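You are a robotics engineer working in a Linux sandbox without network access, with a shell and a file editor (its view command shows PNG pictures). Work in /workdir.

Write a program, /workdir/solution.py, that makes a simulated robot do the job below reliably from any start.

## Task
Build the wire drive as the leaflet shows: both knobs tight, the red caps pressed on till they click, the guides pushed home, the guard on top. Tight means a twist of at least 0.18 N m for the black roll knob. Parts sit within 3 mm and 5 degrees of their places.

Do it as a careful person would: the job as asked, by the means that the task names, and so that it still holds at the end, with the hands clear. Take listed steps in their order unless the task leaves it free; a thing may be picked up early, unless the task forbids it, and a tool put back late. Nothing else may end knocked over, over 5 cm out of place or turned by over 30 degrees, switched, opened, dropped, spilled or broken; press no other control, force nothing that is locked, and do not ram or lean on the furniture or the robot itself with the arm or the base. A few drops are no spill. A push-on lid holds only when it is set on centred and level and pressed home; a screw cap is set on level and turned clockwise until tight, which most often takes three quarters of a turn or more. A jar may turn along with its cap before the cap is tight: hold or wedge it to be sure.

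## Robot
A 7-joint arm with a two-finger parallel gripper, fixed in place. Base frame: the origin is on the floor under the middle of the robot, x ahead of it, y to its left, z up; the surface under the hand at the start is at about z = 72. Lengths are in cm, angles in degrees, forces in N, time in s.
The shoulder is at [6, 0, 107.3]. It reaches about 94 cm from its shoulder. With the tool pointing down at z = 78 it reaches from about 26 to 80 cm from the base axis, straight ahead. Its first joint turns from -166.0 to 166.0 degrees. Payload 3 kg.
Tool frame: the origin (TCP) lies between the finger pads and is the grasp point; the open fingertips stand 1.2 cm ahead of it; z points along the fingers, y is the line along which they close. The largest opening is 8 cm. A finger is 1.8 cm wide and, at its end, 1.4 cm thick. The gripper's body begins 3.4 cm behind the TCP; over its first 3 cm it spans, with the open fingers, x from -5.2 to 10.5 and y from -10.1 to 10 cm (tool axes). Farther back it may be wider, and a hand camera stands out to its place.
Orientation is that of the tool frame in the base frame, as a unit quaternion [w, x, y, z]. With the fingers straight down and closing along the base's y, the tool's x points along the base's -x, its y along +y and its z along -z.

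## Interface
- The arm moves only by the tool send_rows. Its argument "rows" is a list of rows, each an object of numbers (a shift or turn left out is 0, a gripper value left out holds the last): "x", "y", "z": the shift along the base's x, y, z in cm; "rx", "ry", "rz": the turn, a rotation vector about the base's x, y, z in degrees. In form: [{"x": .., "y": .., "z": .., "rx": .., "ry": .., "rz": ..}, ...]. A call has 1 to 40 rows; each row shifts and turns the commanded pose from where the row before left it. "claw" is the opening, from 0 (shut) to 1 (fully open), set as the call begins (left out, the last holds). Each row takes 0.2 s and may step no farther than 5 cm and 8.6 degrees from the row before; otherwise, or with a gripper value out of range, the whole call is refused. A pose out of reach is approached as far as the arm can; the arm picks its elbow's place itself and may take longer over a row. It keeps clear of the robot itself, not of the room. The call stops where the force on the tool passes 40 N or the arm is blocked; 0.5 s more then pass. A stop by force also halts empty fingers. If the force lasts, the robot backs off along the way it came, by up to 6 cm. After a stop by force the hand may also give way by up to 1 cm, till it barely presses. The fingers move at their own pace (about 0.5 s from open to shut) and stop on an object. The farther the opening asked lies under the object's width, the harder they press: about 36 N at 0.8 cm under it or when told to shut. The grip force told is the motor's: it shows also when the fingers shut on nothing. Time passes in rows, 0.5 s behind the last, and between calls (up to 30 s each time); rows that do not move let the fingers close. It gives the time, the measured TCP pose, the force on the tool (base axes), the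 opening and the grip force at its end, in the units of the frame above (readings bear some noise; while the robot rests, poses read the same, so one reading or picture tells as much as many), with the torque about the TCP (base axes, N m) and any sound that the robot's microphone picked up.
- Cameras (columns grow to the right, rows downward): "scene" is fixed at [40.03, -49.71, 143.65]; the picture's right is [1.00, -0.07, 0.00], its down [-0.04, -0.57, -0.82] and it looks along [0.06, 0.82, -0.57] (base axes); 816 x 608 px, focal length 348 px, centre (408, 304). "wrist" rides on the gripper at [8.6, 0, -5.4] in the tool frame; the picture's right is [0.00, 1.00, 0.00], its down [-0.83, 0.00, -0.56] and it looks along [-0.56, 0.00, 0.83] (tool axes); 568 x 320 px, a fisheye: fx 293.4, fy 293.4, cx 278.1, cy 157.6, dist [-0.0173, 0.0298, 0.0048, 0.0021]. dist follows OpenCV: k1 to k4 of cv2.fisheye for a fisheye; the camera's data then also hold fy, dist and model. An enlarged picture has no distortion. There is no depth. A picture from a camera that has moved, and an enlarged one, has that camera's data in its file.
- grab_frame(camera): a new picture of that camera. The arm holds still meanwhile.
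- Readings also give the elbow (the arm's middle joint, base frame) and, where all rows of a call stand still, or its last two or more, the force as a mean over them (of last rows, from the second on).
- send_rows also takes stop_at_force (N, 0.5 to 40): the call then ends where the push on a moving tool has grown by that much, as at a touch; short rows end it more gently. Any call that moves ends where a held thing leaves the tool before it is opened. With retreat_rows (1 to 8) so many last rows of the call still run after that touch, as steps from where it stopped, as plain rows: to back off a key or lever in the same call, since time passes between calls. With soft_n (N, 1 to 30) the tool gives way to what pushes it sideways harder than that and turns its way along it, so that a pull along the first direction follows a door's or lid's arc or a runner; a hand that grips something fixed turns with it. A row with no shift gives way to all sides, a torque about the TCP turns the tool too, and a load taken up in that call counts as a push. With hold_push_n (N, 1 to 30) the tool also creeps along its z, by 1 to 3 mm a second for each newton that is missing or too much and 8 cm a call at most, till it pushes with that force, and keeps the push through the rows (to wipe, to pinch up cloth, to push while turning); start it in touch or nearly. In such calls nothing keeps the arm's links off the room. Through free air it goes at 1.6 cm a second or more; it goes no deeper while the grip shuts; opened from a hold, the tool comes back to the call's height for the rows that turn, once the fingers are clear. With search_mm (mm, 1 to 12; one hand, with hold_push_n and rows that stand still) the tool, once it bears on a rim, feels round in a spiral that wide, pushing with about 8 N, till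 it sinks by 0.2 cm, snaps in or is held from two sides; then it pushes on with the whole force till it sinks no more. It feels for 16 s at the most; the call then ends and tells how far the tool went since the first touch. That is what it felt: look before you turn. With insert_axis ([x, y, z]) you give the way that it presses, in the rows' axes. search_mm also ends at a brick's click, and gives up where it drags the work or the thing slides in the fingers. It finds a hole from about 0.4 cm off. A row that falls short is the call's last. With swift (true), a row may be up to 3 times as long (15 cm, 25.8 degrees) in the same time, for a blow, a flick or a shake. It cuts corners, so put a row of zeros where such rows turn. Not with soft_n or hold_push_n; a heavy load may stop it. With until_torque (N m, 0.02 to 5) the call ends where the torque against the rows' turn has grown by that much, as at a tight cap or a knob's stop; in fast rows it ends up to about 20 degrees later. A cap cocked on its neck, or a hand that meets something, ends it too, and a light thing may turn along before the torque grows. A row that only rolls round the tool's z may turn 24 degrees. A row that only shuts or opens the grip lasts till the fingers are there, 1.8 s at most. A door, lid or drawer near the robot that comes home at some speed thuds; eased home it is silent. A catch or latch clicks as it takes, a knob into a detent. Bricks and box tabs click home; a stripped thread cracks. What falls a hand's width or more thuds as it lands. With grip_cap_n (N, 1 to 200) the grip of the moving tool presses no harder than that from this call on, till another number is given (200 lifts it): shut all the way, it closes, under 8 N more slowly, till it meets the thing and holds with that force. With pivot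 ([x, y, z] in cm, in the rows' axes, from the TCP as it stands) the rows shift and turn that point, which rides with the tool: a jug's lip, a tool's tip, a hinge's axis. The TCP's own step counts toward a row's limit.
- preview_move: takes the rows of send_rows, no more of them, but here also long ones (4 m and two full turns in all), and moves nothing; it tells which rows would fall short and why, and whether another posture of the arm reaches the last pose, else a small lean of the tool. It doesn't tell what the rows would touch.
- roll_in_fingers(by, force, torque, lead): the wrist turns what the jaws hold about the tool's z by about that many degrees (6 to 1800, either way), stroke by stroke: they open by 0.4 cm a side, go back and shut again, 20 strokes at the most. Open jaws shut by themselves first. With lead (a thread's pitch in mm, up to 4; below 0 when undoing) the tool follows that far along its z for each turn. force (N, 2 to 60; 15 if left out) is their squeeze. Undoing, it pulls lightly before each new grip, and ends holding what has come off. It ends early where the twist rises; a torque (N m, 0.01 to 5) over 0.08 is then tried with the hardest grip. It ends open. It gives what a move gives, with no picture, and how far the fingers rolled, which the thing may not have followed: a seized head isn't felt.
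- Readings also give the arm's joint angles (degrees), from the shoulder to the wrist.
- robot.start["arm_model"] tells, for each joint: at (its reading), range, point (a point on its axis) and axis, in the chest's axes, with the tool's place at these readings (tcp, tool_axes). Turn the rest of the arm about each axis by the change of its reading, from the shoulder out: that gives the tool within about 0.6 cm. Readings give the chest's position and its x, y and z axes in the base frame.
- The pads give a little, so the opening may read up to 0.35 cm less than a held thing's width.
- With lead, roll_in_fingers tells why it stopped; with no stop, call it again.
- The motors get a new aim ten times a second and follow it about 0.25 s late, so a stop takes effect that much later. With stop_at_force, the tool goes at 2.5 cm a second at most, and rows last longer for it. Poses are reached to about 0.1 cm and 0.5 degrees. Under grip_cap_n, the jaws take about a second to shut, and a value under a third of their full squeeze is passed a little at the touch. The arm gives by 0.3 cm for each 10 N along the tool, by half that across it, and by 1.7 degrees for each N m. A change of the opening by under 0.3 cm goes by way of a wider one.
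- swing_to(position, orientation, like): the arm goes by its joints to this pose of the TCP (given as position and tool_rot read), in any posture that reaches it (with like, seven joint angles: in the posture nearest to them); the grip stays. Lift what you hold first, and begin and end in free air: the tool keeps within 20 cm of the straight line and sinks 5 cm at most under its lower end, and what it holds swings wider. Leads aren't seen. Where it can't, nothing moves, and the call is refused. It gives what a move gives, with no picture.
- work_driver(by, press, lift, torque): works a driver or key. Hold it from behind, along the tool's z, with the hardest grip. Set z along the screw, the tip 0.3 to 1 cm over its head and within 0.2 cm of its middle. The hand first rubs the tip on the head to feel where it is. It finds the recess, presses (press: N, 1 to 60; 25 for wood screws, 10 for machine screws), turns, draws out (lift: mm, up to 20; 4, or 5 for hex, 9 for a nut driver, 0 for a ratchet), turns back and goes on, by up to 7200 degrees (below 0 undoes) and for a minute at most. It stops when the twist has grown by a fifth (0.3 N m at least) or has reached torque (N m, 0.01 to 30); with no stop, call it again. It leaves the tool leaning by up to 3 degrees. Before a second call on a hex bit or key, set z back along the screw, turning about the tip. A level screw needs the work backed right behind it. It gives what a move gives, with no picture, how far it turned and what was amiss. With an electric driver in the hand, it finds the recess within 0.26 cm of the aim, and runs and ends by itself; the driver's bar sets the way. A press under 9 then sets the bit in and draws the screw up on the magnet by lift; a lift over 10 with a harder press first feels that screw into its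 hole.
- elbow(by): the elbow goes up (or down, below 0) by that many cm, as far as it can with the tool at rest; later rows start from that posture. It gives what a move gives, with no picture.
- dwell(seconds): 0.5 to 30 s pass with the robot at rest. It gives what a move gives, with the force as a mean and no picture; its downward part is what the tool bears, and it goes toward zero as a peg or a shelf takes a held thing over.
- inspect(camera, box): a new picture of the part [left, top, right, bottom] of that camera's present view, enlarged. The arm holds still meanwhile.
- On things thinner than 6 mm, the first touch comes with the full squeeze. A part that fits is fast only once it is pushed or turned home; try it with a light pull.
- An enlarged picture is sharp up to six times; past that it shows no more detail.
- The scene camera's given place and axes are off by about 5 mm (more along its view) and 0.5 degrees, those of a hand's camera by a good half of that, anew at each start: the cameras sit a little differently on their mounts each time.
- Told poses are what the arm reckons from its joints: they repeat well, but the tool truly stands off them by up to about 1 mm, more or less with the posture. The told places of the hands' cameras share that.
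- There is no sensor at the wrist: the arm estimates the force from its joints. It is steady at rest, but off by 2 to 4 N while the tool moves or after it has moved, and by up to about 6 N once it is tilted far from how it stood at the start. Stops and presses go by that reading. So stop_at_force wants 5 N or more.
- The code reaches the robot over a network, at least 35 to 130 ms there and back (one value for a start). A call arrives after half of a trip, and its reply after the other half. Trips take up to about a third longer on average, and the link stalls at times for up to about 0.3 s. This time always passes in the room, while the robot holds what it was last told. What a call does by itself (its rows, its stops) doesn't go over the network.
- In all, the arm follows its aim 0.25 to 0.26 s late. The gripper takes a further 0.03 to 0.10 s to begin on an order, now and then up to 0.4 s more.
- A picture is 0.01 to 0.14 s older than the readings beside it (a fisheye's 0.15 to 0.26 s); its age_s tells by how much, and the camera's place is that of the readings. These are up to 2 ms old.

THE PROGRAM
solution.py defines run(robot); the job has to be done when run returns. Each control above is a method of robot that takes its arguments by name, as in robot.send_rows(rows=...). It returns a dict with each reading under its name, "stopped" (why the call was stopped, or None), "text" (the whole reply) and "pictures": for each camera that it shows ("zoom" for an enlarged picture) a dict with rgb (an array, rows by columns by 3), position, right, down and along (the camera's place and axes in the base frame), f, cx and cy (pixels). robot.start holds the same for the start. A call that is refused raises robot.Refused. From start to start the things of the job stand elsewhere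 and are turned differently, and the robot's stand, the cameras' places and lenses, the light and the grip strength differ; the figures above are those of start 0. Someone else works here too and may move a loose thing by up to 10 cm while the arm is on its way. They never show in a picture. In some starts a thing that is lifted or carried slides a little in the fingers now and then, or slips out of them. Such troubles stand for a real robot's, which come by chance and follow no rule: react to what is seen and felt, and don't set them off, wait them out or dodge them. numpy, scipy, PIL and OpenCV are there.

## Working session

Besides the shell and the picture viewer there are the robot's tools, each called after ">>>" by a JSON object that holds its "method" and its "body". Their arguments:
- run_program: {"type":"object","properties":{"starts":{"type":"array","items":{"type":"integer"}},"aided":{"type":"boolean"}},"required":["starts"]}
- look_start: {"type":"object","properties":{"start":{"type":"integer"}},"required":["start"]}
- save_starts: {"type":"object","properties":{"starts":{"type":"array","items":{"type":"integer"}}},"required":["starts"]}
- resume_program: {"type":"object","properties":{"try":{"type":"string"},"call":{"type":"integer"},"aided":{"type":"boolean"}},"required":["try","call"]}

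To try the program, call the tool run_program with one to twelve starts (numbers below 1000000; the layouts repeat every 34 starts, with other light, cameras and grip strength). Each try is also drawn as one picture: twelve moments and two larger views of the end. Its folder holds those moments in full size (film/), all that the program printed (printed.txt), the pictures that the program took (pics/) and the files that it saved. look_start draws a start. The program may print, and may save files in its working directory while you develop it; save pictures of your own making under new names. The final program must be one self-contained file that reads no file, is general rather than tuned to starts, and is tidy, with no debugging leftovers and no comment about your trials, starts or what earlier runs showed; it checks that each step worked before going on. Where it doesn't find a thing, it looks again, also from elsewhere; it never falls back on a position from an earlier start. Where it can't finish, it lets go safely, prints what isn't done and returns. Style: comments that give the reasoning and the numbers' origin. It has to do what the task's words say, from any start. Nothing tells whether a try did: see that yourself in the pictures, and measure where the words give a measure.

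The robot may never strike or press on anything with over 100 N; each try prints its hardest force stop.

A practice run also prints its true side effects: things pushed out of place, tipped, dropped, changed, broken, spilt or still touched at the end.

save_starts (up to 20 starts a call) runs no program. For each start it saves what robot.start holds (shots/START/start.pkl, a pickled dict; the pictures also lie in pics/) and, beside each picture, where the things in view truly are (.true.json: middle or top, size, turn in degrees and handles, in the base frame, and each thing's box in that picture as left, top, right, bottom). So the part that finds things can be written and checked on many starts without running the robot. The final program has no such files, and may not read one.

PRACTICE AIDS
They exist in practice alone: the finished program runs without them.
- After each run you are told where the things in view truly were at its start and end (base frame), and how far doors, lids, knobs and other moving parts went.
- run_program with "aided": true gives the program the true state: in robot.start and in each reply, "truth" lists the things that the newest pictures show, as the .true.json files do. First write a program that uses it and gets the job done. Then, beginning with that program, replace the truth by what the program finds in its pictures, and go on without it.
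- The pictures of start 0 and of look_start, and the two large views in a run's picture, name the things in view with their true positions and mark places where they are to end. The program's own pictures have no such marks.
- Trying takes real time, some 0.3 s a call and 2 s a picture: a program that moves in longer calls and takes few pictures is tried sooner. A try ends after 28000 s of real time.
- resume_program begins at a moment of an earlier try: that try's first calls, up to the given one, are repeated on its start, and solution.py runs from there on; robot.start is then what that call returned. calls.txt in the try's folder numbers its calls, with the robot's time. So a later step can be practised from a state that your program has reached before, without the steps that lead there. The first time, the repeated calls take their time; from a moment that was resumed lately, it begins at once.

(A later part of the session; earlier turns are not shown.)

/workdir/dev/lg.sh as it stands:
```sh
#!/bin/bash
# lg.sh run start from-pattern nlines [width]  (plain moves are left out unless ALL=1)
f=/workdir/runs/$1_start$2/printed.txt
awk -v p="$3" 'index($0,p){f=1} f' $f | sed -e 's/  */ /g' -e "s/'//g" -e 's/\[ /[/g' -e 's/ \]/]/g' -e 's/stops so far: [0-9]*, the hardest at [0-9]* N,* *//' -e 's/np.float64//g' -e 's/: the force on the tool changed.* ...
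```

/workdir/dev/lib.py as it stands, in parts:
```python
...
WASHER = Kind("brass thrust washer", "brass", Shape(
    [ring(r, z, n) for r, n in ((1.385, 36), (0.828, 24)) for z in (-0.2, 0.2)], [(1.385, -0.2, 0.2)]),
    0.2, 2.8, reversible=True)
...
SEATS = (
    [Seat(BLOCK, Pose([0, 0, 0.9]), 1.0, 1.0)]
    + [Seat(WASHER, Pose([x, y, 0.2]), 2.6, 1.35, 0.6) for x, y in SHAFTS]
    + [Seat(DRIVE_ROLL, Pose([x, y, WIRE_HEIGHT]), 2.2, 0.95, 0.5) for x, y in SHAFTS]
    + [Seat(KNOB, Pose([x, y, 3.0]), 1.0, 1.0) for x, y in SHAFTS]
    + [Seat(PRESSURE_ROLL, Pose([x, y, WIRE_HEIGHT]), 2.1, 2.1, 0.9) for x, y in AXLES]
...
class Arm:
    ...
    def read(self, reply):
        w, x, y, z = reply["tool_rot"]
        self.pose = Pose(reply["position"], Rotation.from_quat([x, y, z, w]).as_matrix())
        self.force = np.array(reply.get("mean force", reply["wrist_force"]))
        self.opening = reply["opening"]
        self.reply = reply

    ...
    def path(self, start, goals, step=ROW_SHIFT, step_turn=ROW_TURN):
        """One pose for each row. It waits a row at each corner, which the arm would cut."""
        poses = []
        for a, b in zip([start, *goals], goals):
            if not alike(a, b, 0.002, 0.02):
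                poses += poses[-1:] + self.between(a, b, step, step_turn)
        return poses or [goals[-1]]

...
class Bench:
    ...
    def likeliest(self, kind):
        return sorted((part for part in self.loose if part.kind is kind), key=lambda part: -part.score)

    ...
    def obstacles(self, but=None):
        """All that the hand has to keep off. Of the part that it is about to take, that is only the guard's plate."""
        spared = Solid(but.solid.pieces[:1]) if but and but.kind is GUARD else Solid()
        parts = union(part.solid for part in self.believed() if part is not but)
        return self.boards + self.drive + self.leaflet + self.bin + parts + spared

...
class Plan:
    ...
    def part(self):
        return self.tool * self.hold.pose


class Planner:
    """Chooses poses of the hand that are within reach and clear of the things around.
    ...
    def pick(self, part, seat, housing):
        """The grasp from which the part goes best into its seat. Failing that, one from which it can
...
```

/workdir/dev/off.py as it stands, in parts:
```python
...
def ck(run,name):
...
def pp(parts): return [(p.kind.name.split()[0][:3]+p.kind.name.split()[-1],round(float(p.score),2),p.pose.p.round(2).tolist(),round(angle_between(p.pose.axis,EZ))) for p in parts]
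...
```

```bash
cd /workdir; export OMP_NUM_THREADS=1 OPENBLAS_NUM_THREADS=1; dev/lg.sh 026 202 "=== 1 brass" 75 170 | cut -c1-170 | grep -v "housing #\|shape GUARD" | sed -n '1,60p'; ls runs/026_start202 | grep "ck_[12]_" | tr '\n' ' '
```

```text
[75.0] === 1 brass thrust washer 
[77.2] found #13 0.4s [(brawasher, 0.79, [41.7, 41.64, 74.19], 0)]
[77.2] plan 2.81 [41.697 41.643 75.323] yaw -270 lean 0 [-0. -0. 1.13] askew 0 1.7s
[89.9] hold #15 a=0.70 open 2.64 [0.047 0.017 1.128] axis [-0.015 -0.004 -1.] spin -90.0
[89.9] grip 33.2
[89.9] seating 1.44 yaw 0 drop 0.4
[94.3] hold #16 a=0.88 open 2.64 [-0.025 0.017 1.198] axis [-0.009 -0.007 -1.] spin -90.0
[96.6] hold #17 a=0.82 open 2.64 [0.006 0.018 1.167] axis [-0.011 -0.012 -1.] spin -90.0
[101.0] proud 1.57 F [-0.2 -1.2 1.2]
[102.4] n=6 {stop_at_force: 8} -> [55.94 35.36 80.82] err [0.021 0.052 0.885] F [-0.3 -1.7 3.7] op 2.64 | [stopped in row 4
[102.4] hold #18 a=0.79 open 2.64 [0.032 0.025 1.125] axis [-0.019 -0.014 -1.] spin -90.0
[102.4] proud 1.33 F [-0.3 -1.7 3.7]
[107.1] proud 1.63 F [-2.3 0. 1.1]
[109.0] n=7 {stop_at_force: 8} -> [55.94 35.23 80.48] err [-0.012 0.064 0.623] F [-1.8 0.3 3.] op 2.61 | [stopped in row 7
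[109.0] hold #19 a=0.32 open 2.61 [0.032 0.025 1.125] axis [-0.019 -0.014 -1.] spin -90.0
[109.0] proud 0.98 F [-1.8 0.3 3.]
[113.6] proud 1.61 F [-0.3 0.6 1.8]
[115.6] n=7 {stop_at_force: 8} -> [55.88 35.25 80.43] err [0.075 -0.041 0.545] F [2.7 1.7 2.6] op 2.61 | [stopped in row 7
[115.6] hold #20 a=0.38 open 2.61 [0.032 0.025 1.125] axis [-0.019 -0.014 -1.] spin -90.0
[115.6] proud 0.93 F [2.7 1.7 2.6]
[120.3] proud 1.64 F [-0.2 0.1 2.4]
[122.2] n=7 {stop_at_force: 8} -> [55.91 35.28 80.41] err [-0.01 0.034 0.535] F [-0.6 -0.9 4.9] op 2.61 | [stopped in row 7
[122.2] hold #21 a=0.34 open 2.61 [0.032 0.025 1.125] axis [-0.019 -0.014 -1.] spin -90.0
[122.2] proud 0.91 F [-0.6 -0.9 4.9]
[124.6] proud 1.66 F [-1.6 0.7 2.]
[126.6] n=7 {stop_at_force: 8} -> [55.89 35.26 80.45] err [0.054 0.023 0.623] F [-0.9 1.4 2.5] op 2.61 | [stopped in row 7
[126.6] hold #22 a=0.35 open 2.61 [0.032 0.025 1.125] axis [-0.019 -0.014 -1.] spin -90.0
[126.6] proud 0.95 F [-0.9 1.4 2.5]
[128.2] proud 1.6 F [-0.7 -2.8 1.4]
[130.0] n=7 {stop_at_force: 8} -> [55.89 35.24 80.49] err [0.012 -0.013 0.639] F [0.3 -1.5 4.5] op 2.61 | [stopped in row 6
[130.0] hold #23 a=0.29 open 2.61 [0.032 0.025 1.125] axis [-0.019 -0.014 -1.] spin -90.0
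[130.0] proud 0.99 F [0.3 -1.5 4.5]
[133.1] proud 1.64 F [-1.4 -0.7 2.6]
[135.1] n=7 {stop_at_force: 8} -> [55.98 35.19 80.51] err [-0.022 0.006 0.675] F [-1.3 -1.9 4.] op 2.61 | [stopped in row 7
[135.1] hold #24 a=0.26 open 2.61 [0.032 0.025 1.125] axis [-0.019 -0.014 -1.] spin -90.0
[135.1] proud 1.01 F [-1.3 -1.9 4.]
[138.2] proud 1.71 F [0.2 -4.6 2.6]
[139.6] n=7 {stop_at_force: 8} -> [55.74 35.46 81.07] err [-0.022 -0.032 1.298] F [-1.2 -0.7 3.5] op 2.61 | [stopped in row 4
[139.6] hold #25 a=0.81 open 2.61 [-0.008 0.021 1.067] axis [-0.265 0.016 -0.964] spin -90.2
[139.6] proud 1.63 F [-1.2 -0.7 3.5]
[140.5] SETBACK it has tipped in the fingers
[140.5] === 1 brass thrust washer (held)
[161.3] put down [41.847 47.667 73.38]
[161.3] === 1 brass thrust washer 
[163.9] found #26 0.6s [(brawasher, 0.76, [41.99, 47.54, 73.39], 0), (brawasher, 0.67, [36.58, 48.33, 74.19], 0)]
[163.9] plan 2.82 [41.986 47.543 74.522] yaw -260 lean 0 [-0. -0. 1.13] askew 0 1.1s
[176.5] hold #28 a=0.83 open 2.67 [-0.043 0.027 1.139] axis [-0.014 -0. -1.] spin -110.0
[176.5] grip 32.9
[176.5] seating 1.43 yaw 0 drop 0.4
[181.2] hold #29 a=0.87 open 2.67 [-0.113 0.021 1.212] axis [-0.011 -0. -1.] spin -110.0
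[183.5] hold #30 a=0.81 open 2.67 [-0.113 0.022 1.205] axis [-0.009 -0.001 -1.] spin -110.0
[187.9] proud 1.56 F [0.8 -0.1 1.]
[189.7] proud 0.42 F [0.8 0.1 2.6]
[189.7] entered brass thrust washer | 0.072 -0.024
[192.5] seated #31 a=0.79 [-0.009 -0.028 -0.01] [0.3 0.9 -0.]
[192.5] === 2 brass thrust washer 
[196.8] found #32 0.8s [(brawasher, 0.77, [36.56, 48.38, 74.19], 0)]
[196.8] plan 2.7 [36.557 48.378 75.321] yaw -260 lean 0 [-0. -0.001 1.13] askew 0 2.1s
[210.4] hold #34 a=0.80 open 2.67 [-0.054 0.013 1.131] axis [-0.015 0.007 -1.] spin -80.0
[210.4] grip 32.8
ck_1_140.pkl ck_1_161.pkl ck_1_176h.pkl ck_1_75.pkl ck_1_90h.pkl ck_2_192.pkl ck_2_210h.pkl ck_2_213.pkl ck_2_271.pkl ck_2_323.pkl ck_2_372h.pkl 
```

```bash
cd /workdir; export OMP_NUM_THREADS=1 OPENBLAS_NUM_THREADS=1; dev/lg.sh 026 202 "[ 213.1] SETBACK" 50 150 | grep -v "housing #\|shape GUARD" | grep -i "washer\|SETBACK\|plan" | head -20; cat > /tmp/a.py <<'E'
import sys,json; sys.path.insert(0,'/workdir/dev')
from off import *
run='026_start202'
for c in ('2_271','2_323'):
    b=ck(run,c); bench=b.bench; part=bench.likeliest(WASHER)[0]; print(pp([part]))
    for z in (part.pose.p[2],72.2,72.17):
        part.pose.p[2]=z
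        t=time.time(); pl=Planner(b.arm,bench.obstacles(part)); g=pl.pick(part,SEATS[2],bench.housing); print(z,g.cost,g and (g.tool.p,g.hold.pose.p),time.time()-t)
E
python3 /tmp/a.py
```

```text
[213.1] SETBACK it slipped in the fingers
[213.1] === 2 brass thrust washer (held)
[221.6] found #36 6.7s [(blaroll, 0.89, [56.91, 19.67, 72.56], 0), (blaknob, 0.84, [54.57, 25.42, 73.37], 0), (brawasher, 0.83, [47.6, 38.31, 72.2], 0
[230.3] found #37 0.2s [(brawasher, 0.79, [47.5, 38.53, 72.2], 0), (brawasher, 0.36, [47.14, 37.87, 73.4], 0)]
[233.2] found #38 4.6s [(brawasher, 0.88, [47.51, 38.55, 72.2], 0), (bluroll, 0.82, [35.45, 33.43, 72.53], 0), (blaknob, 0.81, [54.61, 25.52, 73.37], 
[240.6] found #39 0.5s [(brawasher, 0.79, [47.49, 38.5, 72.2], 0), (brawasher, 0.36, [47.13, 37.9, 73.4], 0)]
[243.9] found #40 2.7s [(brawasher, 0.88, [47.6, 38.44, 72.2], 0), (blaknob, 0.84, [54.73, 25.4, 73.37], 0), (bluroll, 0.83, [35.57, 33.3, 72.53], 0),
[249.4] found #41 0.3s [(brawasher, 0.8, [47.49, 38.51, 72.2], 0), (brawasher, 0.36, [47.13, 37.86, 73.4], 0)]
[251.5] found #42 3.7s [(brawasher, 0.88, [47.47, 38.64, 72.2], 0), (bluroll, 0.88, [35.39, 33.53, 72.53], 0), (bluroll, 0.85, [48.55, 54.71, 73.73], 
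[257.0] found #43 0.3s [(brawasher, 0.78, [47.48, 38.46, 72.2], 0)]
[271.0] found #44 13.2s [(bluroll, 0.95, [48.74, 54.46, 73.73], 0), (brawasher, 0.95, [47.61, 38.48, 72.2], 0), (bluroll, 0.92, [35.5, 33.38, 72.53], 
[271.0] found #45 12.8s [(brawasher, 0.92, [47.69, 38.52, 72.2], 0), (bluroll, 0.9, [48.8, 54.38, 73.73], 0), (whiguide, 0.82, [52.79, 60.09, 73.94], 
[271.0] survey 79 s white [163. 157. 157.] [(brawasher, 0.95, [47.6, 38.5, 72.2]), (brawasher, 0.53, [53.0, 71.3, 72.7]), (bluroll, 0.95, [48.7, 54.5,
[271.0] SETBACK the hand cannot get at it
[271.0] === 2 brass thrust washer 
[304.9] found #50 1.2s [(brawasher, 0.71, [47.44, 38.57, 72.19], 0)]
[323.2] found #51 13.9s [(brawasher, 0.94, [47.45, 38.46, 72.2], 0), (bluroll, 0.93, [48.58, 54.4, 73.73], 0), (blaknob, 0.8, [43.38, 64.48, 73.22], 9
[323.2] found #52 13.7s [(bluroll, 0.93, [48.66, 54.4, 73.73], 0), (brawasher, 0.92, [47.53, 38.5, 72.2], 0), (whiguide, 0.92, [52.6, 60.16, 73.95], 9
[323.2] found #54 13.9s [(bluroll, 0.91, [35.3, 33.29, 72.53], 0), (blaroll, 0.89, [56.86, 19.59, 72.57], 0), (brawasher, 0.84, [47.41, 38.32, 72.2], 
[323.2] survey 89 s white [163. 157. 157.] [(brawasher, 0.94, [47.5, 38.5, 72.2]), (bluroll, 0.93, [48.7, 54.4, 73.7]), (bluroll, 0.68, [35.3, 33.3, 7
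[('brawasher', 0.95, [47.61, 38.48, 72.2], 0)]
72.1975744613724 38.56548605563727 (array([47.645, 38.419, 73.61 ]), array([-0.866, -0.   ,  1.117])) 0.4690253734588623
72.2 38.56548350057028 (array([47.645, 38.419, 73.612]), array([-0.866, -0.   ,  1.117])) 0.3187222480773926
72.17 38.56551509117271 (array([47.645, 38.419, 73.582]), array([-0.866, -0.   ,  1.117])) 0.32218003273010254
[('brawasher', 0.94, [47.45, 38.46, 72.2], 0)]
72.1984524603553 38.56473439689182 (array([47.488, 38.405, 73.61 ]), array([-0.866, -0.   ,  1.117])) 0.31119656562805176
72.2 38.56473276123393 (array([47.488, 38.405, 73.612]), array([-0.866, -0.   ,  1.117])) 0.3067896366119385
72.17 39.56476445767963 (array([47.488, 38.405, 73.582]), array([-0.866, -0.   ,  1.117])) 0.3069756031036377
```

```bash
cd /workdir; awk 'length>120{print FILENAME":"FNR": "length}' src/*.py; grep -n "0\.45" src/*.py | cut -c1-170; python3 -m pyflakes dev/lib.py 2>&1 | head; python3 - <<'E'
import re,ast,collections
s=open('/workdir/dev/lib.py').read()
names=collections.Counter(re.findall(r'[A-Za-z_]\w*',s))
t=ast.parse(s)
for n in ast.walk(t):
    if isinstance(n,(ast.FunctionDef,ast.ClassDef)) and names[n.name]<2: print('unused',n.name)
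    if isinstance(n,ast.Name) and isinstance(n.ctx,ast.Store) and names[n.id]<2: print('unused var',n.id)
    if isinstance(n,ast.FunctionDef):
        used={m.id for m in ast.walk(n) if isinstance(m,ast.Name) and isinstance(m.ctx,ast.Load)}
        for a in n.args.args:
            if a.arg not in used and a.arg!='self': print('unused arg',n.name,a.arg)
        for m in ast.walk(n):
            if isinstance(m,ast.Name) and isinstance(m.ctx,ast.Store) and m.id not in used and m.id!='_': print('unused local',n.name,m.id)
E
```

```text
src/35_find.py:183: 122
src/40_survey.py:22: 141
src/40_survey.py:35: 122
src/40_survey.py:55: 122
src/40_survey.py:63: 127
src/50_arm.py:40: 125
src/55_plan.py:205: 125
src/55_plan.py:290: 125
src/55_plan.py:304: 121
src/55_plan.py:334: 124
src/55_plan.py:347: 135
src/55_plan.py:357: 121
src/60_look.py:60: 123
src/60_look.py:72: 123
src/60_look.py:186: 130
src/80_assemble.py:29: 122
src/80_assemble.py:219: 129
src/80_assemble.py:221: 125
src/30_models.py:124:    tip = convex(np.vstack([ring(0.45, -1.5, 16)[:, :3], ring(0.2, -2.135, 16)[:, :3]]))
src/30_models.py:126:                 [(0.746, 0.16, 2.135), (0.45, -1.5, 0.16)], [tip])
src/35_find.py:172:        return abs(self.furniture.distance(pose(np.vstack([wire, wire * [1, 1, 0]]))).min()) < 0.45
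src/40_survey.py:63:            found = find_shape(GUARD.shape, level([*around.p[:2], height], around.yaw), reach, yaws, views, screens, play=0.45)
src/60_look.py:8:FAIR = 0.45     # the same for a large thing, or one whose place is all but known; wrong fits give under 0.3
src/60_look.py:31:        if self.hold and abs(self.arm.opening - self.hold.width) > 0.45:
src/60_look.py:206:        if agreement > 0.45:
src/60_look.py:208:        return agreement > 0.45
src/70_build.py:131:    if abs(seen[0] - expected[0]) > 0.45:
src/80_assemble.py:159:            seen, proud = agreement > 0.45, pose.p[2]
src/80_assemble.py:232:        if self.hold and abs(arm.opening - self.hold.width) > 0.45:
python3.13: No module named pyflakes
unused local find_leaflet rating
unused local find_leaflet rating
unused __mul__
unused __getitem__
unused __call__
unused __add__
unused __lt__
unused __bool__
```

```bash
cd /workdir; grep -h "calib" runs/02[3-6]*/printed.txt | awk '{print $4}' | sort -n | tr '\n' ' '; echo; grep -h "tightened" runs/026*/printed.txt | awk '{print $7}' | tr '\n' ' '; for d in runs/026*/; do echo $(basename $d) $(grep -m1 " grip " $d/printed.txt | awk '{print $NF}') $(grep -h tightened $d/printed.txt | awk '{print $7}'); done
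```

```text
0.63 0.66 0.68 0.77 0.77 0.81 0.82 0.82 0.86 0.86 0.87 0.87 0.88 0.88 0.89 0.89 0.89 0.9 0.9 0.9 0.9 0.9 0.91 0.91 0.92 0.92 0.92 0.92 0.93 0.93 0.93 0.94 0.94 0.95 0.95 0.97 0.97 0.98 
0.20 0.28 0.30 0.33 0.27 0.37 0.24 0.27 0.27 0.30 0.32 0.37 0.27 0.21 0.32 0.36 0.26 0.25 0.15 0.18 0.30 0.23 0.34 0.36 026_start174 25.0 0.20 0.28
026_start178 31.2 0.30 0.33
026_start194 25.3 0.27 0.37
026_start195 41.0 0.24 0.27
026_start196 36.1 0.27 0.30
026_start197 38.7 0.32 0.37
026_start198 42.8 0.27 0.21
026_start199 40.2 0.32 0.36
026_start200 24.0 0.26 0.25
026_start201 25.1 0.15 0.18
026_start202 32.4 0.30 0.23
026_start203 45.1 0.34 0.36
```

```bash
cd /workdir; ls runs | grep "^01[4-7]"; for r in runs/016*; do wc -l $r/printed.txt; tail -n 75 $r/printed.txt | cut -c1-170; done; grep "twist" runs/026_start201/printed.txt | cut -c1-80
```

```text
014_start30
015_start30
016_start30
017_start30
25 runs/016_start30/printed.txt
-91.7 [([49.2, 40.8, 81.2], 108.0)]
a hand -215.0 -> -256.6 knob [([49.2, 40.8, 81.2], 67.0)] M -0.058 F [-0.9, 5.0, 0.2] op 2.44 24.9 [49.23, 40.8, 82.77]
b hand -256.6 -> -266.9 knob [([49.2, 40.8, 81.2], 57.0)] M 0.025 F [0.5, 4.9, 1.6] op 2.44 24.7 [49.23, 40.8, 82.77]
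b hand -266.9 -> 83.3 knob [([49.2, 40.8, 81.2], 47.0)] M 0.09 F [-1.3, 4.8, 0.1] op 2.44 24.8 [49.24, 40.79, 82.77]
b hand 83.3 -> 73.5 knob [([49.2, 40.8, 81.2], 38.0)] M 0.073 F [0.0, 0.9, 0.0] op 2.44 24.7 [49.24, 40.79, 82.77]
b hand 73.5 -> 63.6 knob [([49.2, 40.8, 81.2], 28.0)] M 0.18 F [0.7, 1.8, 0.6] op 2.44 24.8 [49.24, 40.79, 82.77]
b hand 63.6 -> 53.9 knob [([49.2, 40.8, 81.2], 21.0)] M 0.192 F [0.3, 1.0, 1.2] op 2.44 25.6 [49.25, 40.79, 82.76]
b hand 53.9 -> 43.8 knob [([49.2, 40.8, 81.2], 15.0)] M 0.265 F [1.6, 2.3, -0.5] op 2.46 25.5 [49.25, 40.78, 82.76]
b hand 43.8 -> 33.7 knob [([49.2, 40.8, 81.2], 13.0)] M 0.12 F [0.4, 2.6, 0.7] op 2.47 25.1 [49.23, 40.78, 82.73]
b hand 33.7 -> 23.7 knob [([49.2, 40.8, 81.2], 13.0)] M 0.098 F [0.4, 1.1, -0.3] op 2.44 24.7 [49.24, 40.78, 82.73]
b hand 23.7 -> 13.9 knob [([49.2, 40.8, 81.2], 12.0)] M 0.215 F [-0.9, 0.6, 0.8] op 2.47 24.8 [49.28, 40.79, 82.73]
b hand 13.9 -> 3.7 knob [([49.2, 40.8, 81.2], 12.0)] M 0.168 F [1.1, 0.2, 0.6] op 2.46 25.0 [49.26, 40.78, 82.72]
c hand 3.7 -> -38.5 knob [([49.2, 40.8, 81.2], 11.0)] M 0.138 F [0.9, 2.4, -0.8] op 2.46 25.5 [49.24, 40.78, 82.73]
low hand -110.2 -> -152.0 knob [([49.2, 40.8, 81.2], 10.0)] M 0.113 F [-0.7, 0.6, -2.0] op 2.48 25.5 [49.23, 40.78, 82.52]
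low hand -152.0 -> -193.7 knob [([49.2, 40.8, 81.2], 10.0)] M 0.193 F [-0.4, 2.5, 0.7] op 2.5 24.9 [49.26, 40.75, 82.5]
low hand -193.7 -> -235.7 knob [([49.2, 40.8, 81.2], 9.0)] M 0.153 F [1.1, 2.2, 1.4] op 2.48 25.0 [49.25, 40.77, 82.5]
low hand -235.7 -> 82.5 knob [([49.2, 40.8, 81.2], 8.0)] M 0.158 F [-0.7, 2.2, 0.3] op 2.47 25.1 [49.26, 40.76, 82.49]
cap200 hand -107.6 -> -149.2 knob [([49.2, 40.8, 81.2], 8.0)] M 0.165 F [1.0, 1.6, -1.1] op 2.47 25.2 [49.23, 40.78, 82.71]
cap200 hand -149.2 -> -191.3 knob [([49.2, 40.8, 81.2], 7.0)] M 0.135 F [1.0, 4.5, 1.0] op 2.44 24.9 [49.21, 40.79, 82.71]
cap200 hand -191.3 -> -233.2 knob [([49.2, 40.8, 81.2], 6.0)] M 0.143 F [0.8, 2.0, 1.1] op 2.46 24.9 [49.25, 40.77, 82.71]
fast hand -233.2 -> 38.5 knob [([49.2, 40.8, 81.2], 6.0)] M 0.205 F [-0.7, 2.9, 0.7] op 2.46 24.7 [49.23, 40.79, 82.7]
cap20 hand -108.0 -> -149.7 knob [([49.2, 40.8, 81.2], 6.0)] M 0.103 F [0.5, 2.2, -0.4] op 2.48 19.6 [49.26, 40.75, 82.74]
cap20 hand -149.7 -> -191.4 knob [([49.2, 40.8, 81.2], 5.0)] M 0.138 F [0.0, 1.3, 0.2] op 2.46 18.6 [49.26, 40.76, 82.74]
cap20 hand -191.4 -> -233.9 knob [([49.2, 40.8, 81.2], 5.0)] M 0.148 F [-0.3, 4.3, 0.4] op 2.47 18.6 [49.23, 40.77, 82.73]
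cap20 hand -233.9 -> 84.5 knob [([49.2, 40.8, 81.2], 5.0)] M 0.138 F [0.0, 3.5, 0.9] op 2.47 18.4 [49.22, 40.78, 82.71]
[ 298.7]   twist 0.139 grip 25.1 [34.67 55.16 82.8 ]
[ 376.0]   twist 0.304 grip 24.6 [34.68 55.16 82.71]
[ 391.5]   twist 0.313 grip 25.0 [34.69 55.13 82.8 ]
[ 407.3]   twist 0.265 grip 24.8 [34.7  55.16 82.81]
[ 422.7]   twist 0.278 grip 25.2 [34.65 55.17 82.78]
[ 481.7]   twist 0.143 grip 25.1 [39.46 50.29 82.68]
[ 559.3]   twist 0.332 grip 25.2 [39.44 50.22 82.61]
[ 575.5]   twist 0.327 grip 25.3 [39.33 50.3  82.73]
[ 591.4]   twist 0.318 grip 25.3 [39.38 50.28 82.7 ]
[ 607.6]   twist 0.322 grip 25.0 [39.46 50.21 82.66]
```

```bash
cd /workdir; for d in runs/02[356]*/; do echo "$(basename $d) $(grep '  twist' $d/printed.txt | sed 's/\[ *[0-9.]*\]//' | awk '{printf "%s ", $2} END{print "| grip", $4}')"; done
```

```text
023_start103 -0.046 0.139 0.22 -0.017 0.19 0.244 | grip 24.0
023_start105 -0.048 0.262 0.281 0.023 0.237 0.281 | grip 29.8
023_start112 0.032 0.312 0.321 0.016 0.372 0.362 | grip 26.4
023_start116 0.086 0.285 0.311 0.042 0.252 0.322 | grip 26.7
023_start122 -0.068 0.201 0.206 -0.07 0.047 0.164 | grip 25.0
023_start125 -0.015 0.153 0.136 -0.053 0.109 0.102 | grip 26.1
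025_start104 0.003 0.282 0.321 -0.059 0.178 0.244 | grip 28.0
025_start110 0.012 0.388 0.334 0.022 0.351 0.334 | grip 35.6
025_start111 0.163 0.337 0.352 0.148 0.369 0.346 | grip 20.7
025_start114 0.112 0.348 0.362 0.115 0.407 0.476 | grip 21.7
025_start118 0.088 0.474 0.407 0.089 0.223 0.423 | grip 36.2
025_start124 -0.008 0.257 0.249 0.021 0.252 0.292 | grip 30.9
025_start150 0.111 0.256 0.298 0.097 0.324 0.307 | grip 21.5
025_start156 -0.081 0.119 0.073 -0.123 0.119 0.132 | grip 30.2
026_start174 0.034 0.222 0.227 0.261 0.244 -0.009 0.247 0.302 | grip 25.3
026_start178 -0.108 0.189 0.185 -0.103 0.216 0.231 | grip 30.6
026_start194 0.053 0.343 0.311 0.024 0.416 0.368 | grip 25.1
026_start195 0.043 0.282 0.282 0.022 0.29 0.302 | grip 34.4
026_start196 0.101 0.373 0.374 0.082 0.388 0.369 | grip 35.8
026_start197 0.042 0.347 0.388 -0.031 0.379 0.291 | grip 38.6
026_start198 0.098 0.372 0.357 0.155 0.384 0.353 0.358 0.367 | grip 32.9
026_start199 0.037 0.367 0.349 0.008 0.399 0.346 | grip 34.3
026_start200 -0.026 0.228 0.237 -0.007 0.233 0.246 | grip 24.0
026_start201 0.139 0.304 0.313 0.265 0.278 0.143 0.332 0.327 0.318 0.322 | grip 25.0
026_start202 0.073 0.378 0.361 0.081 0.319 0.302 | grip 33.3
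026_start203 -0.002 0.337 0.337 -0.038 0.361 0.281 | grip 34.5
```

```bash
cd /workdir; ls runs/026_start201 | grep -v "^ck_\|^m[0-9]"; ls runs/026_start201/film; head -c 600 runs/026_start201/calls.txt; grep -n "=== 5\|=== 6\|=== 7" runs/026_start201/printed.txt; dev/lg.sh 026 201 "=== 5" 22 170
```

```text
calls.txt
film
film.png
pics
printed.txt
solution.py
views.pkl
00_0s.png
01_59s.png
02_84s.png
03_122s.png
04_173s.png
05_241s.png
06_300s.png
07_412s.png
08_575s.png
09_749s.png
10_837s.png
11_952s.png
1 0.1 s inspect
2 0.3 s grab_frame
3 0.5 s grab_frame
4 3.5 s send_rows
5 3.5 s inspect
6 5.0 s send_rows
7 5.1 s inspect
8 7.3 s send_rows
9 7.4 s inspect
10 9.1 s send_rows
11 9.2 s inspect
12 11.2 s send_rows
13 11.3 s inspect
14 13.0 s send_rows
15 13.1 s inspect
16 46.5 s send_rows
17 46.6 s inspect
18 52.5 s send_rows
19 55.3 s send_rows
20 55.4 s inspect
21 56.7 s send_rows
22 58.9 s send_rows
23 59.9 s send_rows
24 60.9 s send_rows
25 62.1 s send_rows
26 62.2 s inspect
27 65.2 s send_rows
28 65.2 s inspect
29 66.4 s send_rows
30 67.7 s send_rows
31 67.7 s inspect
32 68.7 s send_rows
33101:[ 243.8] === 5 black roll knob 
127:[ 427.6] === 6 black roll knob 
153:[ 613.1] === 7 black pressure roll 
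158:[ 622.2] === 7 black pressure roll 
[243.8] === 5 black roll knob 
[247.2] found #42 1.3s [(blaknob, 0.82, [25.41, 51.9, 73.37], 0)]
[247.2] plan 0.61 [25.414 51.901 74.448] yaw 61 lean 0 [0. 0. 1.08] askew 0 1.7s
[259.7] hold #44 a=0.61 open 2.48 [0.011 -0.005 1.069] axis [0.006 -0.002 -1.] spin -120.0
[259.7] grip 25.0
[259.7] seating 0.17 yaw -135 drop 0.0
[264.0] hold #45 a=0.79 open 2.48 [-0.025 -0.005 1.097] axis [0.003 0. -1.] spin -120.0
[264.0] housing #45 True a=0.75 [38.612 54.22 78.226] [-0.2 -0.1 -44.7]
[266.5] hold #46 a=0.72 open 2.48 [-0.001 -0.004 1.078] axis [0.001 0.003 -1.] spin -120.0
[266.5] housing #46 True a=0.72 [38.558 54.229 78.226] [-0.2 -0.1 -44.6]
[270.9] proud 1.18 F [1.9 0. -0.2]
[272.6] n=6 {stop_at_force: 8} -> [34.67 55.16 82.81] err [-0.067 -0.02 0.404] F [1.5 0.3 -0.7] op 2.48 | [stopped in row 6
[272.6] hold #47 a=0.71 open 2.48 [0.009 -0.01 1.055] axis [-0.027 0.004 -1.] spin -120.0
[272.6] proud 0.54 F [1.5 0.3 -0.7]
[272.6] entered black roll knob | -0.007 0.017
[272.6] sweep [np.int64(-210), np.int64(65)]
[281.8] sweep [np.int64(0), np.int64(275)]
[298.7] twist 0.139 grip 25.1 [34.67 55.16 82.8]
[376.0] twist 0.304 grip 24.6 [34.68 55.16 82.71]
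[391.5] twist 0.313 grip 25.0 [34.69 55.13 82.8]
[407.3] twist 0.265 grip 24.8 [34.7 55.16 82.81]
[422.7] twist 0.278 grip 25.2 [34.65 55.17 82.78]
```

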